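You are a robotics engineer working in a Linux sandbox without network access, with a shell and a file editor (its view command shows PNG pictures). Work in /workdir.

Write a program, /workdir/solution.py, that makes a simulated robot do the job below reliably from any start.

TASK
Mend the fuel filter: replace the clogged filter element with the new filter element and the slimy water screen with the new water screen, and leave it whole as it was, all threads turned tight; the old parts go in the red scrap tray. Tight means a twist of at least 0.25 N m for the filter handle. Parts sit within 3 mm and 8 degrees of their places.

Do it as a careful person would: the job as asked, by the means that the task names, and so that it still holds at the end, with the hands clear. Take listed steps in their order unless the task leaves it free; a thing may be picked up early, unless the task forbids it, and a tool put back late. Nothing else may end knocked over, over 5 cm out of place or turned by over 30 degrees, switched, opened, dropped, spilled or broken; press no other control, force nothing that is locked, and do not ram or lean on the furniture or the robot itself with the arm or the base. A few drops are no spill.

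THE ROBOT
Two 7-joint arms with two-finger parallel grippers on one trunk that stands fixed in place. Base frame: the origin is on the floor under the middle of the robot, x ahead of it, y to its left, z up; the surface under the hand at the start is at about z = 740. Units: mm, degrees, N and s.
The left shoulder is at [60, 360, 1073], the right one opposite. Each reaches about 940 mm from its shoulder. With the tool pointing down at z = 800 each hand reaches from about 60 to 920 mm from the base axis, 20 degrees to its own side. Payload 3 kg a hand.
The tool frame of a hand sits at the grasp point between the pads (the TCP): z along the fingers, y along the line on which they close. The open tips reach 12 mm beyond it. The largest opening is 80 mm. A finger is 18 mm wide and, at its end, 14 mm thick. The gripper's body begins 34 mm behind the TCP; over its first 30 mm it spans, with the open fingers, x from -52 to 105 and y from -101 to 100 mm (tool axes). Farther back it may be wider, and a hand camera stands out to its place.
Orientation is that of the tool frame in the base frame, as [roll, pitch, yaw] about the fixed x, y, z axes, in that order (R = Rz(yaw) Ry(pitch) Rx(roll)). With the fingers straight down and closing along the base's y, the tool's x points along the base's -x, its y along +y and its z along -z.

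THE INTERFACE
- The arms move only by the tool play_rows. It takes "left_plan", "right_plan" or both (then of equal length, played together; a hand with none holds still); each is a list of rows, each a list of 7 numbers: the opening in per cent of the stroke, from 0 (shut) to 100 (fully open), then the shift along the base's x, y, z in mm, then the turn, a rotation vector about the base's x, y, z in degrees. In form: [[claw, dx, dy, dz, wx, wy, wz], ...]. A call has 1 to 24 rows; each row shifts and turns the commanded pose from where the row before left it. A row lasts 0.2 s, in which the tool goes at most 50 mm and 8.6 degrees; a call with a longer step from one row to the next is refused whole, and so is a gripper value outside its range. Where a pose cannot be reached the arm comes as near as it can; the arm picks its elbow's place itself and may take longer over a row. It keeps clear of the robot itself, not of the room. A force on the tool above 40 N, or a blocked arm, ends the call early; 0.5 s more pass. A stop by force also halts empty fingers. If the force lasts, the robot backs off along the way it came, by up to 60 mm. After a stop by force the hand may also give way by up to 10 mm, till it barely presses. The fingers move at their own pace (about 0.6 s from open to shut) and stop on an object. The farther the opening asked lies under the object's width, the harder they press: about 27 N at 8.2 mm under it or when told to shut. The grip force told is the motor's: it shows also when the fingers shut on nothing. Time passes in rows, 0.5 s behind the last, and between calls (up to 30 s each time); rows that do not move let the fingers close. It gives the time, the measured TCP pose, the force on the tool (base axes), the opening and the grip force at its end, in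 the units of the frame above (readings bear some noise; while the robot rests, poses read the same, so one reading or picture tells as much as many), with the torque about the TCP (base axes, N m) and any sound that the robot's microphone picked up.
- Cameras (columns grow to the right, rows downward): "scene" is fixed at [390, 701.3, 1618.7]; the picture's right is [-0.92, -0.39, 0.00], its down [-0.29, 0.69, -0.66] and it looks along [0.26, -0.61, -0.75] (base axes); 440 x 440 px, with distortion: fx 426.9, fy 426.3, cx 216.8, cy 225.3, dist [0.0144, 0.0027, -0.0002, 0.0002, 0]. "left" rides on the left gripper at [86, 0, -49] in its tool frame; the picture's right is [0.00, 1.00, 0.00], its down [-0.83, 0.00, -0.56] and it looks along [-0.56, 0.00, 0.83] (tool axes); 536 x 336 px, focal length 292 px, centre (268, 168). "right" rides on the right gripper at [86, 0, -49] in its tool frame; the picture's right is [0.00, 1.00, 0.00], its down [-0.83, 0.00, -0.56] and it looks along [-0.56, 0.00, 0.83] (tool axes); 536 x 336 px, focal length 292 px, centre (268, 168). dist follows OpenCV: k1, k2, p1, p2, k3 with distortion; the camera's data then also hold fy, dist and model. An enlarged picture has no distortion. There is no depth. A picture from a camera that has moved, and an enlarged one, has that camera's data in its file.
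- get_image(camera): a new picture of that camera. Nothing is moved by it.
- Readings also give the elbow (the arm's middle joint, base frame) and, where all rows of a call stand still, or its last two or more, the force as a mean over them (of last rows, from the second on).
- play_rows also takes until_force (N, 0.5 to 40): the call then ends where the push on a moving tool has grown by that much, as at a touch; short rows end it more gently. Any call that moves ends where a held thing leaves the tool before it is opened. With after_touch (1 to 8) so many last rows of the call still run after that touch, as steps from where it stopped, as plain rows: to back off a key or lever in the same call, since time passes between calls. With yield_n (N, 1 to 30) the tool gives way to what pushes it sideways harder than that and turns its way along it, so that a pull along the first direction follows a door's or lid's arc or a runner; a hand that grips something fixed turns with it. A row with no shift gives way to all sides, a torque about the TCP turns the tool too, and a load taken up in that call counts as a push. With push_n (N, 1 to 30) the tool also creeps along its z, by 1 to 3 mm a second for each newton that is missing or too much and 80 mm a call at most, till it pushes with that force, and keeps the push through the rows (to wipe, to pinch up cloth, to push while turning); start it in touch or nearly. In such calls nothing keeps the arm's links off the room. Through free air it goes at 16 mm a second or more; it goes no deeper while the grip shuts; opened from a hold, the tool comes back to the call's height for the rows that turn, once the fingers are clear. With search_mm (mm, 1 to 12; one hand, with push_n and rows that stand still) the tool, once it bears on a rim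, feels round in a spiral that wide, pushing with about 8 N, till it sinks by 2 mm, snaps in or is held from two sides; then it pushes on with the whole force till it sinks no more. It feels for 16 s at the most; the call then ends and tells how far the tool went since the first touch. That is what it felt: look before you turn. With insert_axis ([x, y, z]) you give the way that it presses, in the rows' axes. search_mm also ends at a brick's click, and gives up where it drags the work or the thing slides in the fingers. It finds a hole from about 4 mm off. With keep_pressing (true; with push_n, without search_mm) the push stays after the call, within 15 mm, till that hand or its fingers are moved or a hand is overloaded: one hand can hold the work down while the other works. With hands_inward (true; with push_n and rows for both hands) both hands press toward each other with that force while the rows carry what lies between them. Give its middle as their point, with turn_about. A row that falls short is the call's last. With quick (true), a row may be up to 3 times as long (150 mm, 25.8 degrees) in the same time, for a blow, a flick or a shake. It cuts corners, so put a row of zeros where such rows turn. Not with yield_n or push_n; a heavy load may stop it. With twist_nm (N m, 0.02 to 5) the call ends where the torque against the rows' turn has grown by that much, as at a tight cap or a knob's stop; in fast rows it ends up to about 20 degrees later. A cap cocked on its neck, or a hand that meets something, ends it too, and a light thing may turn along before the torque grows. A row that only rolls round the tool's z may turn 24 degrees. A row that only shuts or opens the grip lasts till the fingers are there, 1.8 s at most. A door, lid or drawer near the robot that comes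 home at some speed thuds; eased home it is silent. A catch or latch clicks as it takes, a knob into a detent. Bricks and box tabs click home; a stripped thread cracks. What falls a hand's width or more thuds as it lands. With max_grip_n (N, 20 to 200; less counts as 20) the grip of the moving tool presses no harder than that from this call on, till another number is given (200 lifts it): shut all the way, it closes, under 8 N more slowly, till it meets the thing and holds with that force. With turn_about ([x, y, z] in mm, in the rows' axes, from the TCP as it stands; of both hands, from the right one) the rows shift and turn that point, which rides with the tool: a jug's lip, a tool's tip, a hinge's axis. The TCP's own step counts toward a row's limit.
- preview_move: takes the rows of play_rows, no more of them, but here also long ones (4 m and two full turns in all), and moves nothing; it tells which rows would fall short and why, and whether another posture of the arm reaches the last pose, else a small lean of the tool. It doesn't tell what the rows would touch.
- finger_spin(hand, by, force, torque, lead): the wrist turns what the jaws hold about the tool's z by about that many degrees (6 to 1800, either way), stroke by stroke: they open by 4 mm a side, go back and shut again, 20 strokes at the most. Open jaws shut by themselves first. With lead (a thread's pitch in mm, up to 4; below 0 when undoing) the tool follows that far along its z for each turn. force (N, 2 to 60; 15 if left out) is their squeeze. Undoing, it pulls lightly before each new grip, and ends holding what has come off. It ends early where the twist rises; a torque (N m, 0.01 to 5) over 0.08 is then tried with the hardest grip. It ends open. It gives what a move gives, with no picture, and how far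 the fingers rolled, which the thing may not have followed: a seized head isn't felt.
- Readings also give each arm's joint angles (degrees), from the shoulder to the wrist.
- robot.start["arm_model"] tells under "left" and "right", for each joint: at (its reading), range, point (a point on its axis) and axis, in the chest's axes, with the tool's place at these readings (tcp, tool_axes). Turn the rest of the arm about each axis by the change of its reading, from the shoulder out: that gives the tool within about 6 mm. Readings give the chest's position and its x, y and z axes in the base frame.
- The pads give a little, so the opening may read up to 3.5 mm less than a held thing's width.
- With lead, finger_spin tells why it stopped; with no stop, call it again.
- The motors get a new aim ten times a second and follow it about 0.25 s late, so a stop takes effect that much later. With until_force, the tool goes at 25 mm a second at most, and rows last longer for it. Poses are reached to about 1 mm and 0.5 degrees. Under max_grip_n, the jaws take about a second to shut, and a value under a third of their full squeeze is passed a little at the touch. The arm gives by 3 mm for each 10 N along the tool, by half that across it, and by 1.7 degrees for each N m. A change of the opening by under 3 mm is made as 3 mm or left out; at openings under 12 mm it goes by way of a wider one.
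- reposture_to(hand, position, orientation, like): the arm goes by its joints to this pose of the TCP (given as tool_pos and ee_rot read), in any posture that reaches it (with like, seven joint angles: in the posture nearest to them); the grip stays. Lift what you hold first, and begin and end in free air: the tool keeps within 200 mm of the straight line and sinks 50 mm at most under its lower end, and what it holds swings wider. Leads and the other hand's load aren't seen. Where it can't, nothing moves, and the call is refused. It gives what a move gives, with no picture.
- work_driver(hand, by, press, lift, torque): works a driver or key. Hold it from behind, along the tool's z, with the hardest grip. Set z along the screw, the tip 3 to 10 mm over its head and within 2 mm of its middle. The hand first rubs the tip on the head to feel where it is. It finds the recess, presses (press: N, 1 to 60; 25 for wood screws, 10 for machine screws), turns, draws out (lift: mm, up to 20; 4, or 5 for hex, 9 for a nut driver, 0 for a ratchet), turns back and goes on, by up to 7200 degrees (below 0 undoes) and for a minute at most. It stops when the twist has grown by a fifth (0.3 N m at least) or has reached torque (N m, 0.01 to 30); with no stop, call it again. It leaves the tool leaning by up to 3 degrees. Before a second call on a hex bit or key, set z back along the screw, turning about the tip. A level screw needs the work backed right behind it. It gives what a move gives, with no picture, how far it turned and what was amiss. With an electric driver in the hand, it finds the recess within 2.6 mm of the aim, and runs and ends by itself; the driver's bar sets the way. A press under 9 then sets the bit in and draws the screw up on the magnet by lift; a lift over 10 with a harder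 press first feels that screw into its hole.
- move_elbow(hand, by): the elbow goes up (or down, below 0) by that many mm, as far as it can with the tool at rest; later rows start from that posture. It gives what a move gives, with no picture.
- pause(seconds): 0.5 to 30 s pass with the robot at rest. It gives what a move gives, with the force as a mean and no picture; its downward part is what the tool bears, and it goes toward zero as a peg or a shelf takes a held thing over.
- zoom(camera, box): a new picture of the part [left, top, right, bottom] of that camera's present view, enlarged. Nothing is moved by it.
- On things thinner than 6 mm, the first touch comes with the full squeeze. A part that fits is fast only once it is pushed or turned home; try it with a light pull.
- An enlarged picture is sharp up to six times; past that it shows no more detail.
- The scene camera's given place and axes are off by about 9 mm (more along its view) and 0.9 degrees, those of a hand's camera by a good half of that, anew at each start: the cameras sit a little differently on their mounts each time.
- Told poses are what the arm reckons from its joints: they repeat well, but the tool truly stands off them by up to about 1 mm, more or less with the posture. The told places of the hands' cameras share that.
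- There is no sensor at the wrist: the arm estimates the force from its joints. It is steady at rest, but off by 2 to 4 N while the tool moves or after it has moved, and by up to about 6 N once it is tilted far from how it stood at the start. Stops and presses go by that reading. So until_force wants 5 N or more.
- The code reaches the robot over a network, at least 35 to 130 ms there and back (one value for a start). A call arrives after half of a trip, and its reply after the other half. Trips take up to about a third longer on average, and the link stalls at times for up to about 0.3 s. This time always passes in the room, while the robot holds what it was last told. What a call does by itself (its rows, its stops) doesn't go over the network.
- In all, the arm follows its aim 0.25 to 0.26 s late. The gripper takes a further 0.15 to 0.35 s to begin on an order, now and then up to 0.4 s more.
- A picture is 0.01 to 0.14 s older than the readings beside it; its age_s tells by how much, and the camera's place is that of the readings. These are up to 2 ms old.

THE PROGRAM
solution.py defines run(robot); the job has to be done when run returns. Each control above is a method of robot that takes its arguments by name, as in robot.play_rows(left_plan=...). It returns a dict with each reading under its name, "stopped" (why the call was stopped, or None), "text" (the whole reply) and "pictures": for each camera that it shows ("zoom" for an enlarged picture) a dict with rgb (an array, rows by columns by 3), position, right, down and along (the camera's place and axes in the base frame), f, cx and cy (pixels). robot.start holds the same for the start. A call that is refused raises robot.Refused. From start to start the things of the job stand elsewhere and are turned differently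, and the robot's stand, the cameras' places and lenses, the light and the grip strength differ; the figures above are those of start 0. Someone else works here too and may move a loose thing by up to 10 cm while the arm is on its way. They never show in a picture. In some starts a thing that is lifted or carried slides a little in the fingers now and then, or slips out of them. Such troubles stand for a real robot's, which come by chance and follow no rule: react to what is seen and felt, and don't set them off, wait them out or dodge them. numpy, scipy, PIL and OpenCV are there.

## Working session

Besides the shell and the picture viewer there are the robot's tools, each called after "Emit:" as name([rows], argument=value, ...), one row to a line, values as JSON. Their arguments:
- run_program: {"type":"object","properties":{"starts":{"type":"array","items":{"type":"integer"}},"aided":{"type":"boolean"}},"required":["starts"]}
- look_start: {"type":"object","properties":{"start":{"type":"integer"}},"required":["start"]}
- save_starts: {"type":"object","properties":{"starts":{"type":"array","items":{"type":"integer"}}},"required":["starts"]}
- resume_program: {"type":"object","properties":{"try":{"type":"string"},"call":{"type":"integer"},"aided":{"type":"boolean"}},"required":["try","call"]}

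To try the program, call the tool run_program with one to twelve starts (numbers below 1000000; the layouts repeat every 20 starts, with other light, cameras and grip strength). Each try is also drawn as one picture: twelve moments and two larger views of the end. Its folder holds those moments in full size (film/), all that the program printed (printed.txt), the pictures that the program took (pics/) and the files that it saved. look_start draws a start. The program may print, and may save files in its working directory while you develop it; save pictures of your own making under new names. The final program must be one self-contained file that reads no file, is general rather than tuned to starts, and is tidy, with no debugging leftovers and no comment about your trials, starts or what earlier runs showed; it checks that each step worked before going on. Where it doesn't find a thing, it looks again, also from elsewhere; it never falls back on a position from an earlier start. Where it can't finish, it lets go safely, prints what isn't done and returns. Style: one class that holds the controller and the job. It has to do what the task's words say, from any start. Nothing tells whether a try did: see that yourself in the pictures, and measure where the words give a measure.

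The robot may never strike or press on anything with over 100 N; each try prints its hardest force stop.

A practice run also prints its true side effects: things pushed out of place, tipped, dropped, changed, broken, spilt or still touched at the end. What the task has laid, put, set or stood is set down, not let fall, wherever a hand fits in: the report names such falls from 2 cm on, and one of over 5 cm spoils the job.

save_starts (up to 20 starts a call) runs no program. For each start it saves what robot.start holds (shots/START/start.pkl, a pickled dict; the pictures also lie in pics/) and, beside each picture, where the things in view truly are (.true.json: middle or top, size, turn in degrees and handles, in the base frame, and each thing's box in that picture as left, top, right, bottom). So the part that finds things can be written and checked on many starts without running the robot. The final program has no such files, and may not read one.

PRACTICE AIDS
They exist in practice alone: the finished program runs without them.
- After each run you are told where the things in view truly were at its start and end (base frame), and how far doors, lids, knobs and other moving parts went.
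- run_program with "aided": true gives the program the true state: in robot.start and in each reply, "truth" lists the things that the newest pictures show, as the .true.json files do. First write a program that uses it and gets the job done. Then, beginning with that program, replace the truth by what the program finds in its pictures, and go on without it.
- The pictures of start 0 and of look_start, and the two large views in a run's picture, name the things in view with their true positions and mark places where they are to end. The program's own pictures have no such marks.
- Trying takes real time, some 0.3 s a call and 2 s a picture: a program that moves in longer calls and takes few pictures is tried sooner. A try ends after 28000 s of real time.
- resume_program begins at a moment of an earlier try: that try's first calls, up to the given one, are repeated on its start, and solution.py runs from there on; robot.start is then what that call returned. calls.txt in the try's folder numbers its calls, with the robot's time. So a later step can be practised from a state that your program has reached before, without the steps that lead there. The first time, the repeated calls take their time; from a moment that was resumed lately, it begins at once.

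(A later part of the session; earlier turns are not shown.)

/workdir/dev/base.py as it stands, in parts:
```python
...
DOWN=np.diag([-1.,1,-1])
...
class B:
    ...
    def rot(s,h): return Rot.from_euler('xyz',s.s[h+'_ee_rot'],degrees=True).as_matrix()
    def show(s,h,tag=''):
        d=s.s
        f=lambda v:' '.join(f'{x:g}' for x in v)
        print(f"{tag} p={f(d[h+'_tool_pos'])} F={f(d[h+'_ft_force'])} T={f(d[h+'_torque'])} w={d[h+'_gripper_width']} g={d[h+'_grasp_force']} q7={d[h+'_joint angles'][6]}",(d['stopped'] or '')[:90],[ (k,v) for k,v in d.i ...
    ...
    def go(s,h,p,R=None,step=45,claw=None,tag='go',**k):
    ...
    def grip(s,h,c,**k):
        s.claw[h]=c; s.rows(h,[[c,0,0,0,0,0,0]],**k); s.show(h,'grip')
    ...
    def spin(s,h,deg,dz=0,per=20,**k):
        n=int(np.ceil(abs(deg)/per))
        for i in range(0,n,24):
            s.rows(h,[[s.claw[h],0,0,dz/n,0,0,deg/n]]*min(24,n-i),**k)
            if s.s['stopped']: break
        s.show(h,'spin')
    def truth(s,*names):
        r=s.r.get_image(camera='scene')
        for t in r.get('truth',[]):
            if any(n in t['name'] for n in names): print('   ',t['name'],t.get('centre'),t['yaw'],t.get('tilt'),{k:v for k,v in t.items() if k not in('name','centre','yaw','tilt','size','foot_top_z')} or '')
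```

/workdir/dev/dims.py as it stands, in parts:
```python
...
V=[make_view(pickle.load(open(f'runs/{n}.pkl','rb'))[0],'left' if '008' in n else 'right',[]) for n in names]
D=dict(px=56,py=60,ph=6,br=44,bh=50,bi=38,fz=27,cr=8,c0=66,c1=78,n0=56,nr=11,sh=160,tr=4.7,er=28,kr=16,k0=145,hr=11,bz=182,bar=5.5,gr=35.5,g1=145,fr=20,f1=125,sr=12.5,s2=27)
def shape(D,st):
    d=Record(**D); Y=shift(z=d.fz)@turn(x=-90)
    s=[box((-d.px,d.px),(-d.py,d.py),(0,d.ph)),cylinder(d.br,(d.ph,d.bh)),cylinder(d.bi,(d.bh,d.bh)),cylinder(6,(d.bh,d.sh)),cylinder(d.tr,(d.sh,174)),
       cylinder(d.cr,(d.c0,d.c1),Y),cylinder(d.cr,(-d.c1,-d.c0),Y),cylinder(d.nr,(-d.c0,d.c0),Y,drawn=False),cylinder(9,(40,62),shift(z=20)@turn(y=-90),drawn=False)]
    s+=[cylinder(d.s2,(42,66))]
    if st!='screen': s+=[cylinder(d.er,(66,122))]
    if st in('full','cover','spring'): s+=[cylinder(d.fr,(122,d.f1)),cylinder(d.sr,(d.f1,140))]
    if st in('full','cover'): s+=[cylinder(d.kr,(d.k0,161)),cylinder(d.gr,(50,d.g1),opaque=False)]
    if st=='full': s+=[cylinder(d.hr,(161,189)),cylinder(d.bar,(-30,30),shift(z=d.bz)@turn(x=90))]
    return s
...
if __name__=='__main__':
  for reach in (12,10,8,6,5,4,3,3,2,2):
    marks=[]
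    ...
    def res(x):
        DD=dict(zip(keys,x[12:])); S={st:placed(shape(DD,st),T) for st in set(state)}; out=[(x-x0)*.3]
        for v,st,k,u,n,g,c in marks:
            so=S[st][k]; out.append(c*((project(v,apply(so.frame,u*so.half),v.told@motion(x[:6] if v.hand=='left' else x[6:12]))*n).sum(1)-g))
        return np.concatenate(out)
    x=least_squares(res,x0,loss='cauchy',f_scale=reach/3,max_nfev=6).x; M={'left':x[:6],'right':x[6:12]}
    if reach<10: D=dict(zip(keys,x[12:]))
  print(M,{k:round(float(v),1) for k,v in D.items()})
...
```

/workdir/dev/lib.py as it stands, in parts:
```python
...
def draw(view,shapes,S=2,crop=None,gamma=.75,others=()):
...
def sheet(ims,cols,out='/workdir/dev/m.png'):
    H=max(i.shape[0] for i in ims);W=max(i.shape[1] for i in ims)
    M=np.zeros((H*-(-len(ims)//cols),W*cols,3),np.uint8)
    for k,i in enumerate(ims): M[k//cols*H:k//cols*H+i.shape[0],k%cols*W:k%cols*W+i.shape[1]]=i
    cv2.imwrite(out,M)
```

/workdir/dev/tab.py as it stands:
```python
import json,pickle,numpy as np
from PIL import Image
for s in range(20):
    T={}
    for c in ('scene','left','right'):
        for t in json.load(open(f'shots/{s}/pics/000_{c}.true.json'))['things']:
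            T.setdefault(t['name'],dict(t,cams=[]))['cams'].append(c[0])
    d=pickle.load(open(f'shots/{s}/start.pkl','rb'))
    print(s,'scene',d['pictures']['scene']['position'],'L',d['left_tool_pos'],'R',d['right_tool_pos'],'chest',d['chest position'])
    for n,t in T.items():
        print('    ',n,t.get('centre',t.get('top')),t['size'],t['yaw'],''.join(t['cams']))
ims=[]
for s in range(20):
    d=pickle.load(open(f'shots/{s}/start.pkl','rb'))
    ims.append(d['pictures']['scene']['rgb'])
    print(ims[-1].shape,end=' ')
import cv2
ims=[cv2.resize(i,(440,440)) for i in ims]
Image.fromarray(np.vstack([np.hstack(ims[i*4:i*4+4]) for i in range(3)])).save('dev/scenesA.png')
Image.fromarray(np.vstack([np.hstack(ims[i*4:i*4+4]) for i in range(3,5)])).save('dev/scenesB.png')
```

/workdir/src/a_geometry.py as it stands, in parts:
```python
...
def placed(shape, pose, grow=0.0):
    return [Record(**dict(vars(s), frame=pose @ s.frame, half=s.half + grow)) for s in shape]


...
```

View /workdir/dev/m.png

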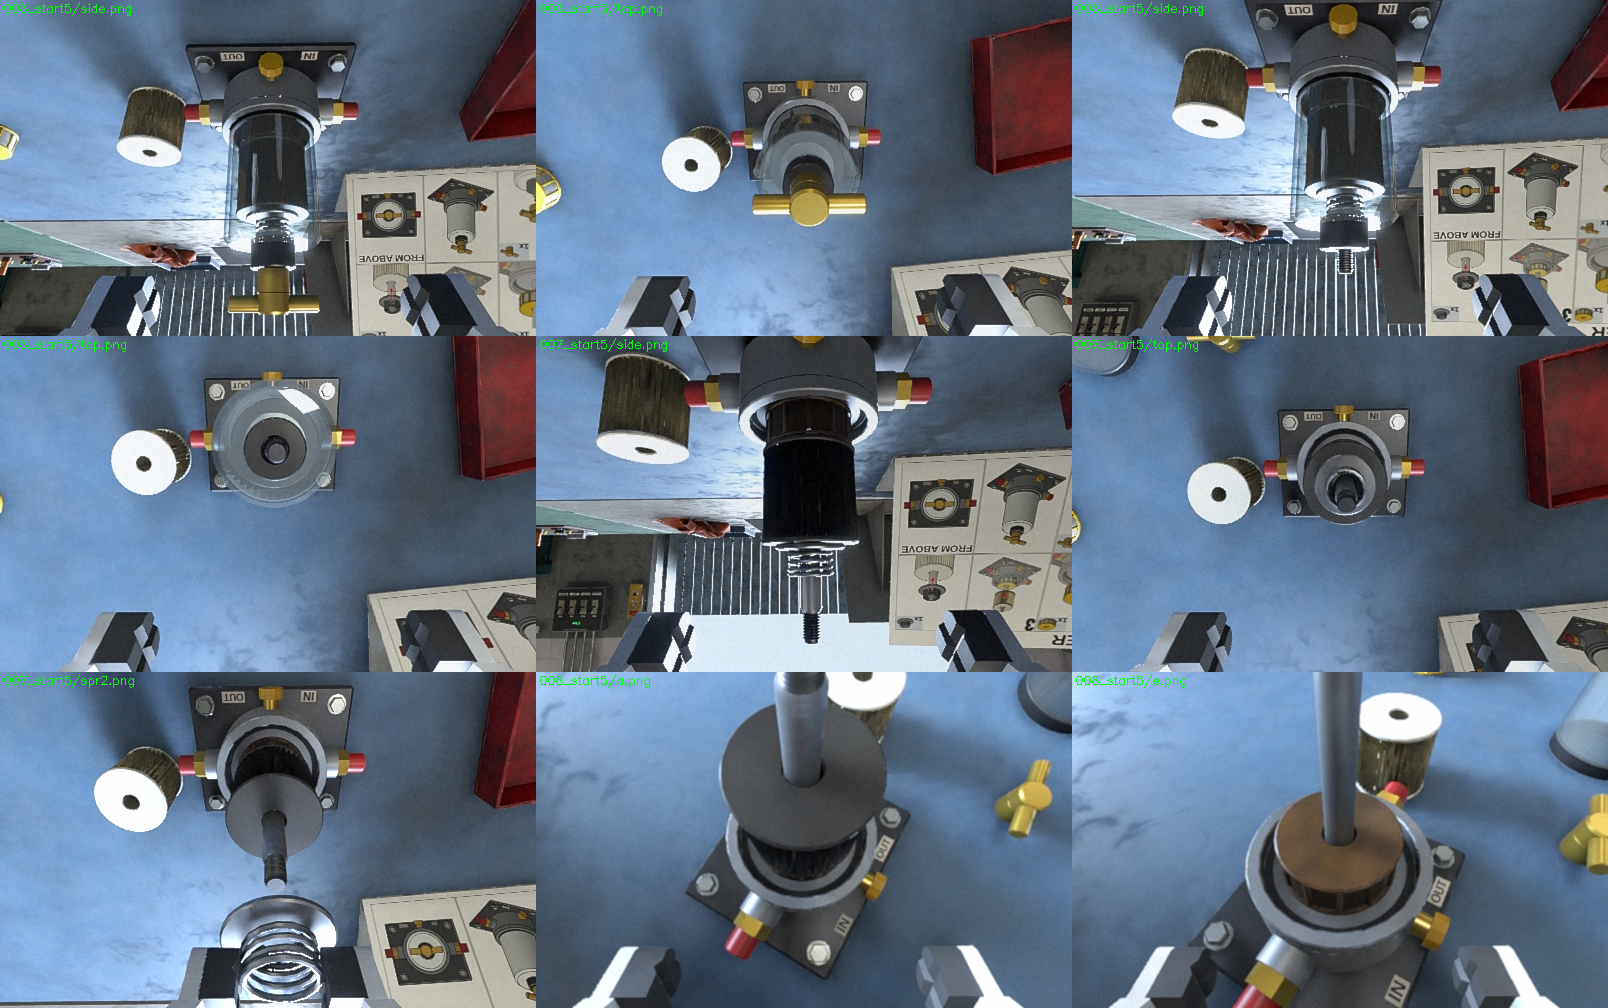

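```bash
cd /workdir && cat > dev/t.py <<'E'
__name__='x'
exec(open('/workdir/dev/dims.py').read())
sheet([draw(v,[placed(shape(D,st),T)],3,530) for v,st in zip(V,state)],3)
print(pickle.load(open('runs/003_start5/side.pkl','rb'))[1])
E
python dev/t.py
```

```text
[{'name': 'new water screen', 'centre': [702.0, -311.0, 752.0], 'size': [54.0, 54.0, 24.0], 'yaw': -159.0, 'tilt': 0, 'foot_top_z': [740.0, 764.0]}, {'name': 'new filter element', 'centre': [659.0, -102.0, 768.0], 'size': [56.0, 56.0, 56.0], 'yaw': 130.0, 'tilt': 0, 'foot_top_z': [740.0, 796.0]}, {'name': 'spring plate', 'centre': [640.0, 10.0, 871.0], 'size': [40.0, 40.0, 18.0], 'yaw': -90.0, 'tilt': 0, 'foot_top_z': [862.0, 880.0]}, {'name': 'filter cover', 'centre': [640.0, 10.0, 841.0], 'size': [71.0, 71.0, 119.0], 'yaw': -90.0, 'tilt': 0, 'foot_top_z': [782.0, 901.0]}, {'name': 'filter handle', 'centre': [640.0, 10.0, 915.0], 'size': [60.0, 22.0, 28.0], 'yaw': -90.0, 'tilt': 0, 'foot_top_z': [901.0, 929.0]}, {'name': 'clogged filter element', 'centre': [640.0, 10.0, 834.0], 'size': [56.0, 56.0, 56.0], 'yaw': -90.0, 'tilt': 0, 'foot_top_z': [806.0, 862.0]}, {'name': 'slimy water screen', 'centre': [640.0, 10.0, 794.0], 'size': [54.0, 54.0, 24.0], 'yaw': -90.0, 'tilt': 0, 'foot_top_z': [782.0, 806.0]}, {'name': 'red scrap tray', 'top': [592.0, 292.0, 744.0], 'size': [190.0, 130.0], 'yaw': -77.0}, {'name': 'scrap tray', 'centre': [592.0, 292.0, 757.0], 'size': [200.0, 140.0, 35.0], 'yaw': -77.0, 'tilt': 0, 'foot_top_z': [740.0, 775.0]}]
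```

View /workdir/dev/m.png

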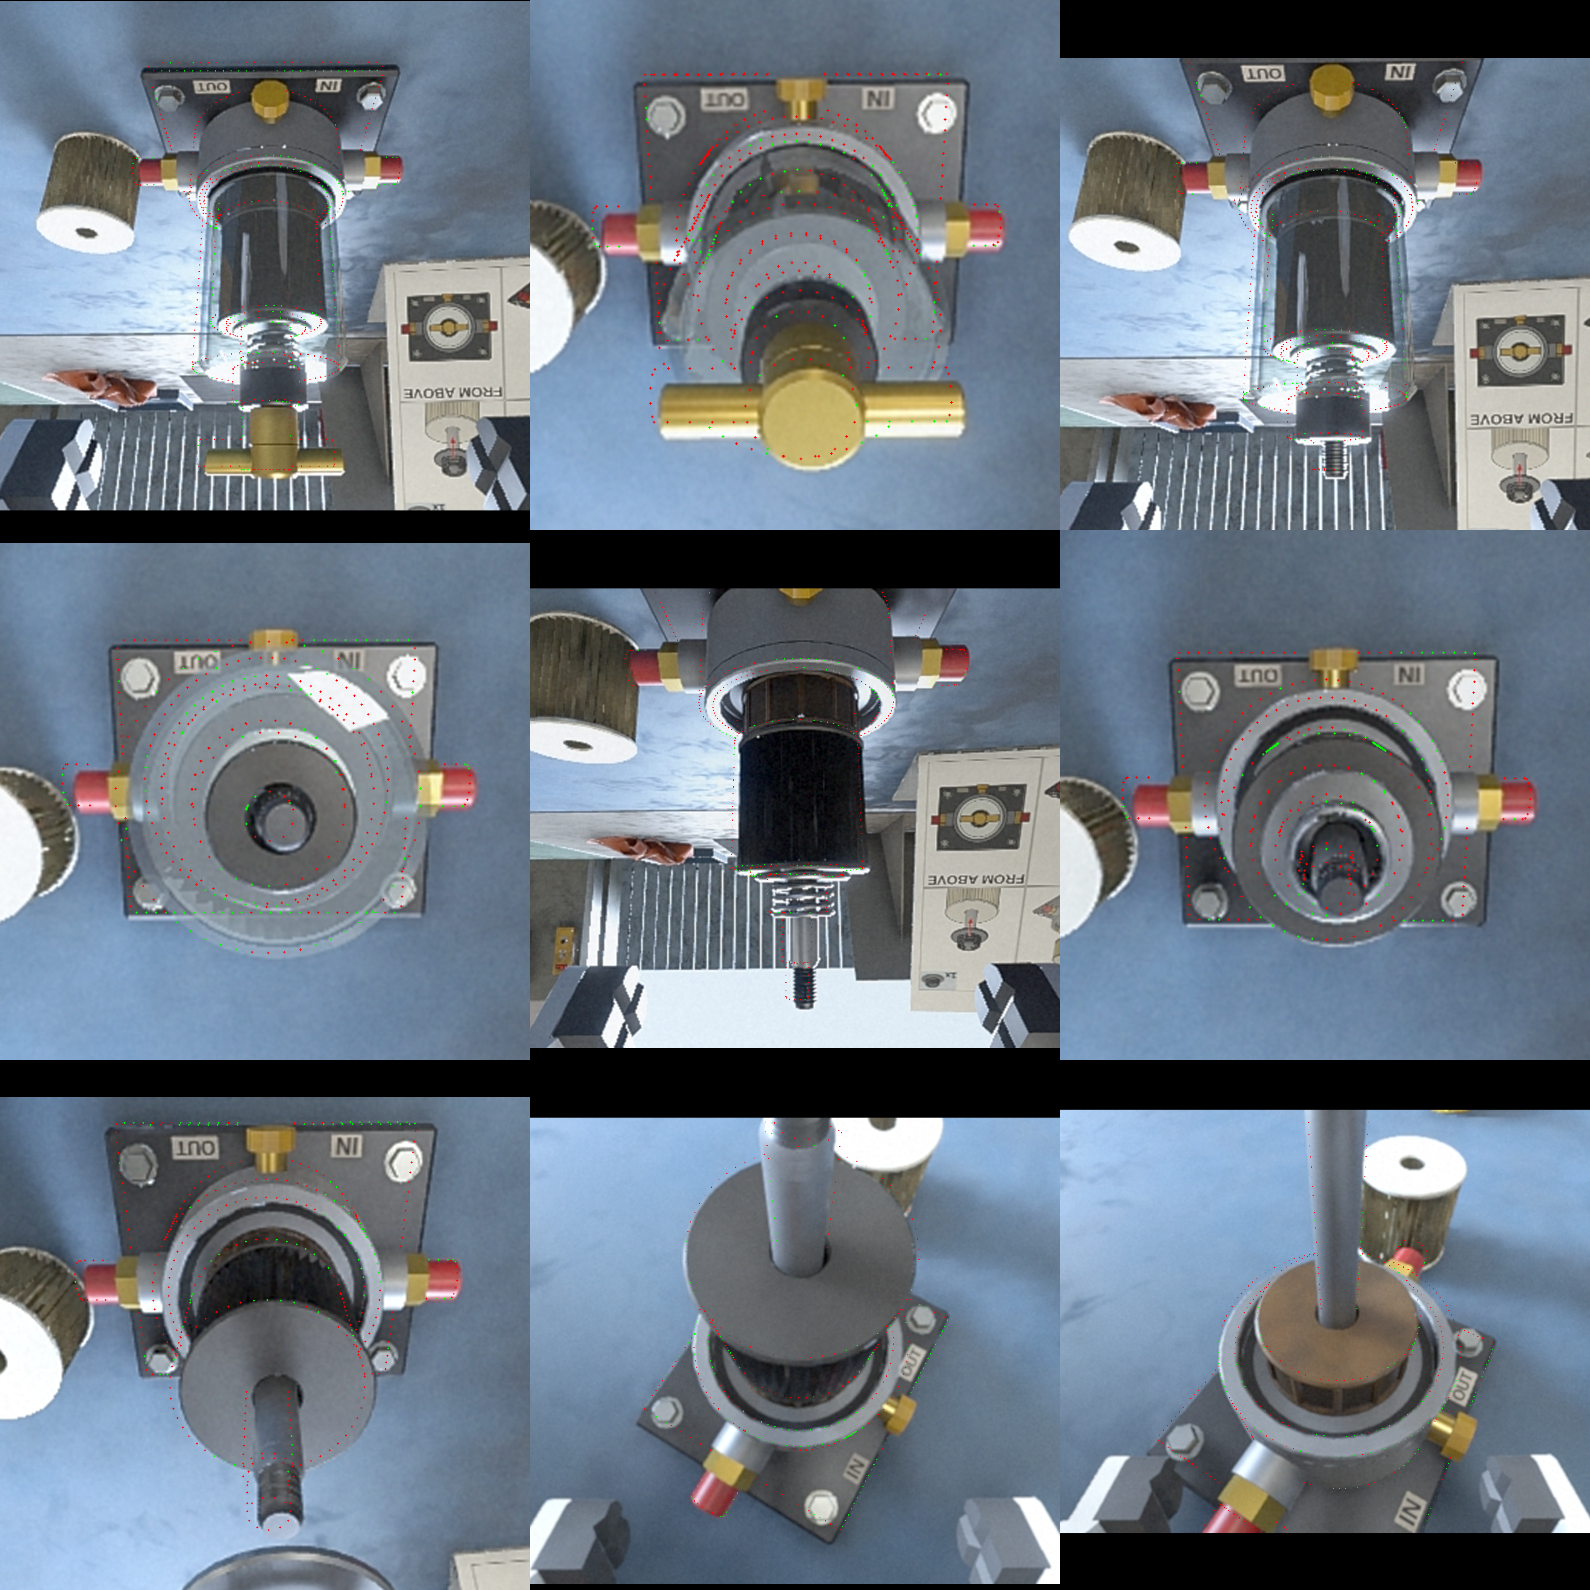

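```bash
cd /workdir && python - <<'E'
s=open('dev/dims.py').read()
s=s.replace("px=56,py=60","px=55,py=63").replace("for reach in (12,10,8,6,5,4,3,3,2,2):","D0=dict(D)\n  for it,reach in enumerate((8,6,5,4,3,3,3,2,2,2)):")
s=s.replace("out=[(x-x0)*.3]","out=[x[:12]/np.r_[MOUNT_SPREAD,MOUNT_SPREAD]*.3,(x[12:]-np.array(list(D0.values())))*.4]")
s=s.replace("x=least_squares(res,x0,loss='cauchy',f_scale=reach/3,max_nfev=6).x;","x=least_squares(res,x0,loss='cauchy',f_scale=reach/3,max_nfev=6).x if it>3 else np.r_[least_squares(lambda y:res(np.r_[y,x0[12:]]),x0[:12],loss='cauchy',f_scale=reach/3,max_nfev=6).x,x0[12:]]\n   ")
s=s.replace("3,600","3,530")
open('dev/dims.py','w').write(s)
E
rm dev/m.png; time python dev/dims.py
```

```text
Traceback (most recent call last):
  File "/workdir/dev/dims.py", line 27, in <module>
    p,w=outline([so],eye,2.); ok=~hidden(sh,p,eye)&in_picture(v,project(v,p)); p,w=p[ok],w[ok]
        ~~~~~~~^^^^^^^^^^^^^
  File "/workdir/dev/_all.py", line 155, in outline
    way = np.tile(np.eye(3)[axis], (count, 1))
ValueError: negative dimensions are not allowed

real	0m8.106s
user	0m11.286s
sys	0m0.144s
```

```bash
cd /workdir && sed -i "s/^    if reach<10: D=dict(zip(keys,x\[12:\]))/    D=dict(zip(keys,x[12:])); print(reach,x[:12],{k:round(float(v-D0[k]),1) for k,v in D.items() if abs(v-D0[k])>.7})/" dev/dims.py && python dev/dims.py 2>&1 | head -20; sed -n 30,42p dev/dims.py
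```

```text
8 [ 0.3 -2.1 -1.8 -0.4  0.1  0.2 -2.8  0.4  0.3  0.4  0.2  0.3] {}
6 [ 0.4 -3.  -2.1 -0.7  0.1  0.2 -2.3  0.1  0.   0.5 -0.1  0.3] {}
5 [ 0.4 -3.5 -2.2 -0.9  0.1  0.3 -2.1 -0.1 -0.2  0.5 -0.2  0.3] {}
4 [ 0.4 -3.7 -2.2 -1.   0.1  0.3 -1.9 -0.1 -0.3  0.5 -0.3  0.4] {}
3 [ 0.3 -2.5 -0.3 -0.5  0.2  0.  -1.9 -0.4  0.3  0.4 -0.2  0.4] {'py': 1.6, 'ph': 0.7, 'br': -0.8, 'bh': -0.8, 'bi': -0.8, 'fz': -2.4, 'c0': -6.6, 'bz': -4.2, 'bar': 1.0, 'g1': -0.7}
3 [ 0.1 -1.7 -0.2 -0.1  0.3 -0.1 -2.2 -0.4  0.4  0.4 -0.2  0.4] {'py': 2.4, 'br': -0.9, 'bh': -1.0, 'bi': -0.9, 'fz': -3.1, 'c0': -1.5, 'bz': -4.6, 'bar': 1.2, 'g1': -1.3, 'sr': -1.1}
3 [ 0.  -1.7 -0.  -0.1  0.3  0.  -2.2 -0.4  0.5  0.4 -0.2  0.5] {'py': 2.8, 'br': -0.9, 'bh': -1.0, 'bi': -1.0, 'fz': -3.0, 'c0': -6.0, 'bz': -4.6, 'bar': 1.1, 'gr': 0.7, 'g1': -1.9, 'sr': -1.3}
2 [-0.1 -1.3  0.2  0.1  0.4  0.  -2.2 -0.5  0.7  0.4 -0.2  0.5] {'py': 3.0, 'br': -0.9, 'bh': -1.0, 'bi': -1.1, 'fz': -2.9, 'c0': -6.0, 'hr': -0.7, 'bz': -4.8, 'bar': 1.2, 'gr': 0.7, 'g1': -2.4, 'sr': -1.3}
2 [-0.2 -1.1  0.2  0.2  0.4 -0.1 -2.1 -0.5  0.8  0.4 -0.2  0.5] {'py': 3.1, 'br': -1.0, 'bh': -0.9, 'bi': -1.1, 'fz': -2.9, 'c0': 99.1, 'c1': -0.7, 'hr': -0.7, 'bz': -4.8, 'bar': 1.2, 'gr': 0.7, 'g1': -2.7, 'sr': -1.4}
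Traceback (most recent call last):
  File "/workdir/dev/dims.py", line 27, in <module>
    p,w=outline([so],eye,2.); ok=~hidden(sh,p,eye)&in_picture(v,project(v,p)); p,w=p[ok],w[ok]
        ~~~~~~~^^^^^^^^^^^^^
  File "/workdir/dev/_all.py", line 155, in outline
    way = np.tile(np.eye(3)[axis], (count, 1))
ValueError: negative dimensions are not allowed
            o,c=find_edges(v,px,n,reach); marks.append((v,st,k,apply(inverse(so.frame),p)/np.maximum(so.half,1e-6),n,(px*n).sum(1)+o,c))
    keys=list(D); x0=np.r_[M['left'],M['right'],[D[k] for k in keys]]
    def res(x):
        DD=dict(zip(keys,x[12:])); S={st:placed(shape(DD,st),T) for st in set(state)}; out=[x[:12]/np.r_[MOUNT_SPREAD,MOUNT_SPREAD]*.3,(x[12:]-np.array(list(D0.values())))*.4]
        for v,st,k,u,n,g,c in marks:
            so=S[st][k]; out.append(c*((project(v,apply(so.frame,u*so.half),v.told@motion(x[:6] if v.hand=='left' else x[6:12]))*n).sum(1)-g))
        return np.concatenate(out)
    x=least_squares(res,x0,loss='cauchy',f_scale=reach/3,max_nfev=6).x if it>3 else np.r_[least_squares(lambda y:res(np.r_[y,x0[12:]]),x0[:12],loss='cauchy',f_scale=reach/3,max_nfev=6).x,x0[12:]]
    M={'left':x[:6],'right':x[6:12]}
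    D=dict(zip(keys,x[12:])); print(reach,x[:12],{k:round(float(v-D0[k]),1) for k,v in D.items() if abs(v-D0[k])>.7})
  print(M,{k:round(float(v),1) for k,v in D.items()})
  for v in V: v.camera=v.told@motion(M[v.hand])
  sheet([draw(v,[placed(shape(D,st),T)],3,530) for v,st in zip(V,state)],3)
```

```bash
cd /workdir && python - <<'E'
s=open('dev/dims.py').read()
a=s.index("    x=least_squares(res,x0"); b=s.index("    M={'left':x[:6]")
s=s[:a]+'''    r=res(x0); n=12 if it<4 else len(x0); J=np.stack([(res(x0+.01*u)-r)*100 for u in np.eye(len(x0))[:n]],1); d=np.zeros(n)
    for _ in range(6):
        w=1/(1+(3*(r+J@d)/reach)**2); w[:len(x0)]=1; d=-np.linalg.solve(J.T*w@J,J.T*w@r)
    x=x0.copy(); x[:n]+=d
'''+s[b:]
s=s.replace("py=63","py=66").replace("br=44","br=43").replace("bh=50","bh=49").replace("bi=38","bi=37").replace("fz=27","fz=24").replace("bz=182","bz=179").replace("bar=5.5","bar=6")
open('dev/dims.py','w').write(s)
E
python dev/dims.py 2>&1 | tail -4
```

```text
2 [-0.1 -1.8  0.6 -0.   0.4 -0.1 -2.  -0.4  1.7  0.4 -0.2  0.5] {'px': -0.7, 'ph': 1.0, 'c1': -1.0, 'bz': -2.2, 'bar': 0.8, 'g1': -2.4, 'sr': -1.3}
2 [-0.2 -1.8  0.7 -0.   0.4 -0.1 -2.  -0.4  1.9  0.4 -0.2  0.5] {'px': -0.8, 'ph': 1.1, 'c1': -1.1, 'hr': -0.7, 'bz': -2.3, 'bar': 0.8, 'g1': -2.7, 'sr': -1.4}
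2 [-0.2 -1.9  0.8 -0.   0.4 -0.1 -2.  -0.4  2.1  0.4 -0.2  0.5] {'px': -0.8, 'ph': 1.1, 'c1': -1.2, 'hr': -0.7, 'bz': -2.4, 'bar': 0.8, 'g1': -2.7, 'sr': -1.5}
{'left': array([-0.2, -1.9,  0.8, -0. ,  0.4, -0.1]), 'right': array([-2. , -0.4,  2.1,  0.4, -0.2,  0.5])} {'px': 54.2, 'py': 65.8, 'ph': 7.1, 'br': 42.7, 'bh': 49.5, 'bi': 36.7, 'fz': 24.6, 'cr': 7.9, 'c0': 66.0, 'c1': 76.8, 'n0': 56.0, 'nr': 11.0, 'sh': 160.0, 'tr': 4.8, 'er': 27.7, 'kr': 15.7, 'k0': 144.5, 'hr': 10.3, 'bz': 176.6, 'bar': 6.8, 'gr': 36.1, 'g1': 142.3, 'fr': 19.5, 'f1': 125.0, 'sr': 11.0, 's2': 26.9}
```

View /workdir/dev/m.png

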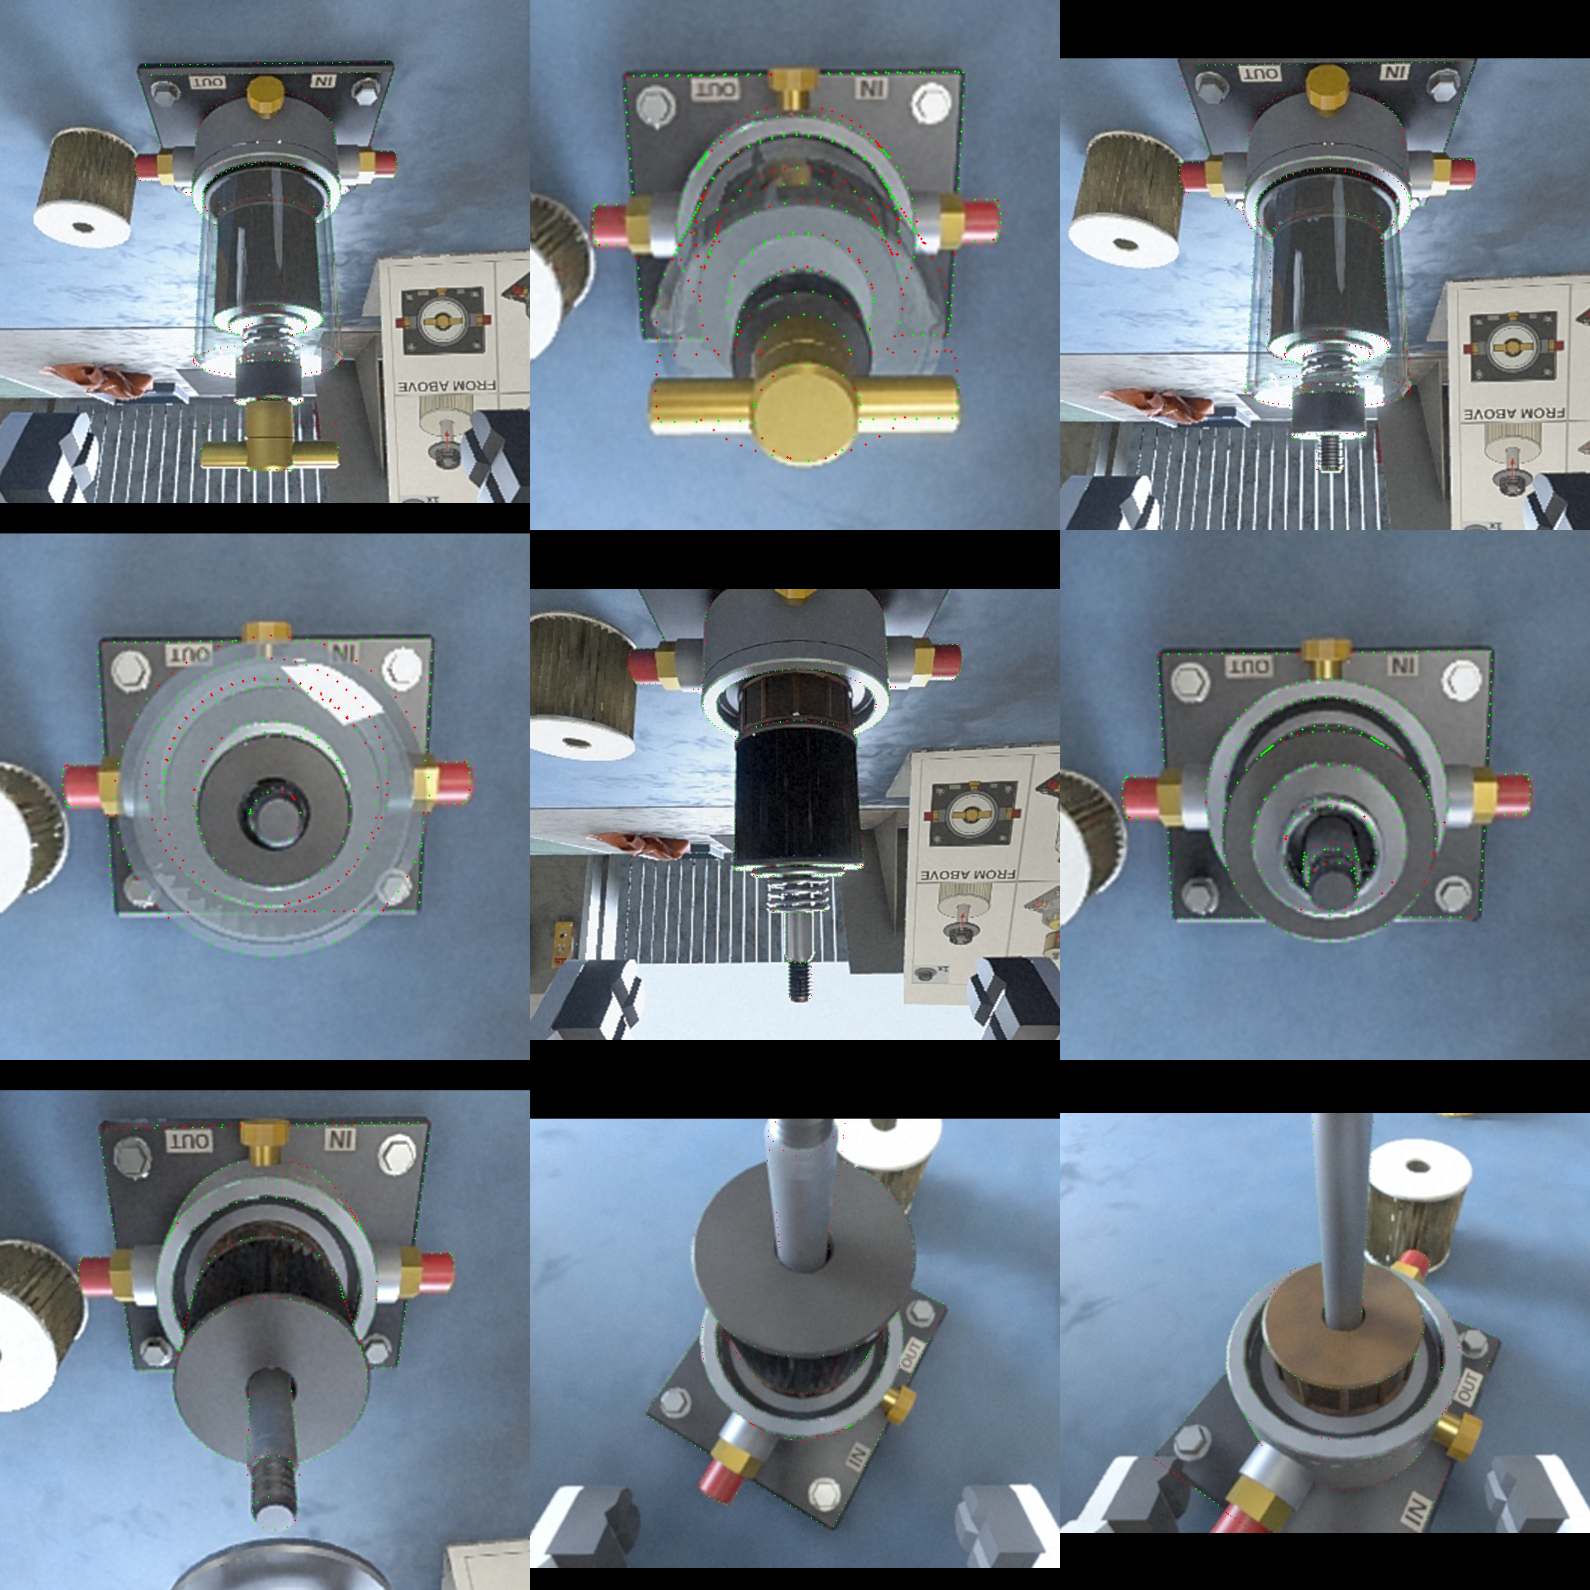

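```bash
cd /workdir && python - <<'E'
s=open('dev/dims.py').read()
s=s.replace("bz=179","bz=183").replace("bar=6","bar=5").replace("(x[12:]-np.array(list(D0.values())))*.4","(x[12:]-np.array(list(D0.values())))*[20 if k in ('er','s2','kr','hr','fr','c0') else .4 for k in keys]")
s=s.replace("sr=12.5","sr=12.5,ht=189,bl=30").replace("(161,189)","(161,d.ht)").replace("(-30,30)","(-d.bl,d.bl)")
s=s.replace("  sheet([draw(v,[placed(shape(D,st),T)],3,530) for v,st in zip(V,state)],3)","  sheet([draw(v,[placed(shape(D,st),T)[-4:]],6,700) for v,st in zip(V[:2],state)],2)")
open('dev/dims.py','w').write(s)
E
python dev/dims.py 2>&1 | tail -2
```

```text
2 [-0.2 -1.6  0.1  0.   0.4 -0.  -2.  -0.7  0.7  0.3 -0.2  0.5] {'gr': 0.7, 'g1': -3.0, 'sr': -1.3}
{'left': array([-0.2, -1.6,  0.1,  0. ,  0.4, -0. ]), 'right': array([-2. , -0.7,  0.7,  0.3, -0.2,  0.5])} {'px': 54.4, 'py': 66.2, 'ph': 6.7, 'br': 43.0, 'bh': 49.0, 'bi': 36.9, 'fz': 24.1, 'cr': 8.0, 'c0': 66.0, 'c1': 77.3, 'n0': 56.0, 'nr': 11.0, 'sh': 160.3, 'tr': 4.9, 'er': 28.0, 'kr': 16.0, 'k0': 144.8, 'hr': 11.0, 'bz': 183.1, 'bar': 4.7, 'gr': 36.2, 'g1': 142.0, 'fr': 20.0, 'f1': 125.2, 'sr': 11.2, 'ht': 188.5, 'bl': 30.2, 's2': 27.0}
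```

View /workdir/dev/m.png

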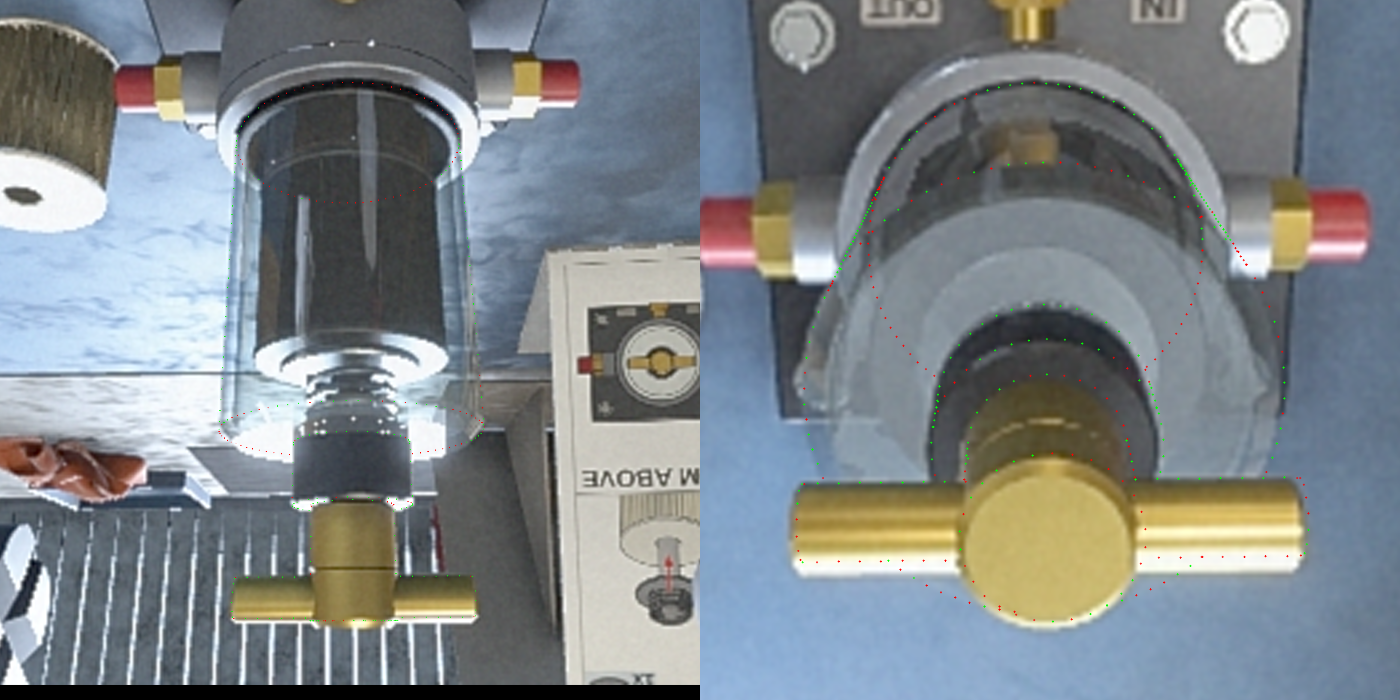

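```bash
cd /workdir && cp solution.py dev/exp012.py && cat dev/base.py > solution.py && cat >> solution.py <<'E'
def run(robot):
    b=B(robot); up=np.array([0,0,1.])
    tr={t['name']:t for t in robot.start['truth']}
    F=np.array(tr['filter handle']['centre'],float)*[1,1,0]; h='right' if F[1]<0 else 'left'
    o='left' if h=='right' else 'right'
    b.go(o,[430,330*(1 if o=='left' else -1),1150])
    r=robot.preview_move(**{h+'_plan':[[100,100,0,-100,0,0,0],[100,600,0,0,0,0,0],[100,-600,0,0,0,0,170],[100,0,0,0,0,0,170]]})
    print({k:v for k,v in r.items() if 'left' not in k and 'right' not in k})
    r=robot.preview_move(**{h+'_plan':[[100,100,0,-100,0,0,0]]})
    print({k:v for k,v in r.items()})
    b.go(h,F+up*1000,DOWN); q7=b.s[h+'_joint angles'][6]
    b.spin(h,-90); 
    b.go(h,F+up*919); z=919
    for i in range(14):
        b.grip(h,0); b.spin(h,180,.75)
        p=b.cmd[h][0].copy()
        if i>5:
            b.go(h,p+up*12,step=3,until_force=8,tag='pull')
            if not b.s['stopped']: break
            b.go(h,p)
        b.grip(h,100); b.spin(h,-180)
    b.truth('handle'); b.go(h,F+up*960); b.truth('handle')
    b.go(h,F+up*935); b.go(h,F+up*915,step=2,until_force=6,tag='touch'); b.truth('handle')
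    tw=.3 if F[0]<700 else .5
    b.spin(h,-180,-.75,per=15,twist_nm=tw); b.truth('handle')
    for i in range(14):
        b.grip(h,100); b.spin(h,180); b.grip(h,0); R0=b.rot(h); b.spin(h,-180,-.75,per=15,twist_nm=tw); b.truth('handle')
        if b.s['stopped']: print(b.s['text'][:600]); break
    b.s=robot.pause(seconds=1); b.show(h,'pause')
    for i in range(3 if F[1]<0 else 16):
        b.spin(h,-3,per=3); b.truth('handle')
        if 'crack' in b.s['text']: print(b.s['text']); break
    b.grip(h,100); b.go(h,F+up*1000)
E
python dev/tab.py 2>/dev/null | head -22
```

```text
0 scene [ 390.   701.3 1618.7] L [458.1, 248.4, 1171.8] R [508.0, -211.1, 1126.7] chest [-0.0, -0.1, 1073.2]
     new water screen [546.0, -2.0, 752.0] [54.0, 54.0, 24.0] 167.0 slr
     new filter element [927.0, -230.0, 768.0] [56.0, 56.0, 56.0] 175.0 slr
     spring plate [740.0, 10.0, 871.0] [40.0, 40.0, 18.0] -90.0 slr
     filter cover [740.0, 10.0, 841.0] [71.0, 71.0, 119.0] -90.0 slr
     filter handle [740.0, 10.0, 915.0] [60.0, 22.0, 28.0] -90.0 slr
     clogged filter element [740.0, 10.0, 834.0] [56.0, 56.0, 56.0] -90.0 slr
     slimy water screen [740.0, 10.0, 794.0] [54.0, 54.0, 24.0] -90.0 slr
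     red scrap tray [646.0, 285.0, 744.0] [190.0, 130.0] -57.0 slr
1 scene [ 289.5 -586.3 1407.3] L [592.1, 197.6, 1171.6] R [647.3, -198.1, 1140.1] chest [0.0, -0.0, 1072.9]
     new water screen [776.0, -162.0, 752.0] [54.0, 54.0, 24.0] 116.0 slr
     new filter element [563.0, -84.0, 768.0] [56.0, 56.0, 56.0] 113.0 slr
     spring plate [740.0, 10.0, 871.0] [40.0, 40.0, 18.0] -90.0 slr
     filter cover [740.0, 10.0, 841.0] [71.0, 71.0, 119.0] -90.0 slr
     filter handle [740.0, 10.0, 915.0] [60.0, 22.0, 28.0] -90.0 slr
     clogged filter element [740.0, 10.0, 834.0] [56.0, 56.0, 56.0] -90.0 slr
     slimy water screen [740.0, 10.0, 794.0] [54.0, 54.0, 24.0] -90.0 slr
     red scrap tray [737.0, 263.0, 744.0] [190.0, 130.0] -85.0 slr
2 scene [ 299.   614.2 1635.4] L [580.3, 238.8, 1173.5] R [515.6, -218.0, 1104.9] chest [0.0, 0.1, 1073.1]
     new water screen [548.0, -161.0, 752.0] [54.0, 54.0, 24.0] 7.0 slr
     new filter element [752.0, -28.0, 768.0] [56.0, 56.0, 56.0] -169.0 slr
     spring plate [640.0, 10.0, 871.0] [40.0, 40.0, 18.0] -90.0 slr
```

```bash
cd /workdir && python - <<'E'
import json
for s in range(20):
    d={}
    for c in ('scene','left','right'):
        j=json.load(open(f'shots/{s}/pics/000_{c}.true.json')); j=j if isinstance(j,list) else j.get('things',j)
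        for t in j: d[t['name']]=t
    g=lambda n:[int(x) for x in d[n].get('centre',d[n].get('top'))[:2]] if n in d else None
    print(s,'F',g('filter handle'),'scr',g('new water screen'),'el',g('new filter element'),'tray',g('red scrap tray'),d['red scrap tray']['yaw'],'leaf',g('leaflet'),d.get('leaflet',{}).get('yaw'))
E
```

```text
0 F [740, 10] scr [546, -2] el [927, -230] tray [646, 285] -57.0 leaf None None
1 F [740, 10] scr [776, -162] el [563, -84] tray [737, 263] -85.0 leaf None None
2 F [640, 10] scr [548, -161] el [752, -28] tray [657, 198] -100.0 leaf None None
3 F [640, 60] scr [681, 193] el [519, 27] tray [513, 292] -77.0 leaf [919, 301] -86.0
4 F [640, -40] scr [621, -314] el [515, -148] tray [498, 139] -58.0 leaf None None
5 F [640, 10] scr [702, -311] el [659, -102] tray [592, 292] -77.0 leaf None None
6 F [640, -40] scr [779, -92] el [585, -183] tray [627, 237] -63.0 leaf None None
7 F [640, -90] scr [652, -261] el [557, -209] tray [597, 114] -62.0 leaf None None
8 F [640, 10] scr [417, -204] el [770, 21] tray [576, 296] -101.0 leaf None None
9 F [740, -90] scr [666, -3] el [854, -196] tray [742, 189] -63.0 leaf None None
10 F [690, -40] scr [648, -284] el [782, -119] tray [719, 202] -97.0 leaf None None
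11 F [690, -40] scr [766, -210] el [878, -211] tray [653, 257] -70.0 leaf None None
12 F [640, 10] scr [534, -140] el [605, -266] tray [585, 297] -112.0 leaf None None
13 F [640, 60] scr [776, -3] el [611, -111] tray [630, 326] -128.0 leaf None None
14 F [790, 60] scr [757, -93] el [564, -37] tray [719, 343] -67.0 leaf None None
15 F [640, 10] scr [637, -260] el [677, -97] tray [652, 291] -77.0 leaf None None
16 F [640, 10] scr [757, -38] el [622, -158] tray [540, 265] -71.0 leaf None None
17 F [790, -40] scr [818, -211] el [745, -344] tray [802, 209] -53.0 leaf None None
18 F [640, 10] scr [457, -106] el [731, -326] tray [692, 254] -95.0 leaf None None
19 F [690, -40] scr [620, -154] el [838, -131] tray [541, 187] -81.0 leaf None None
```

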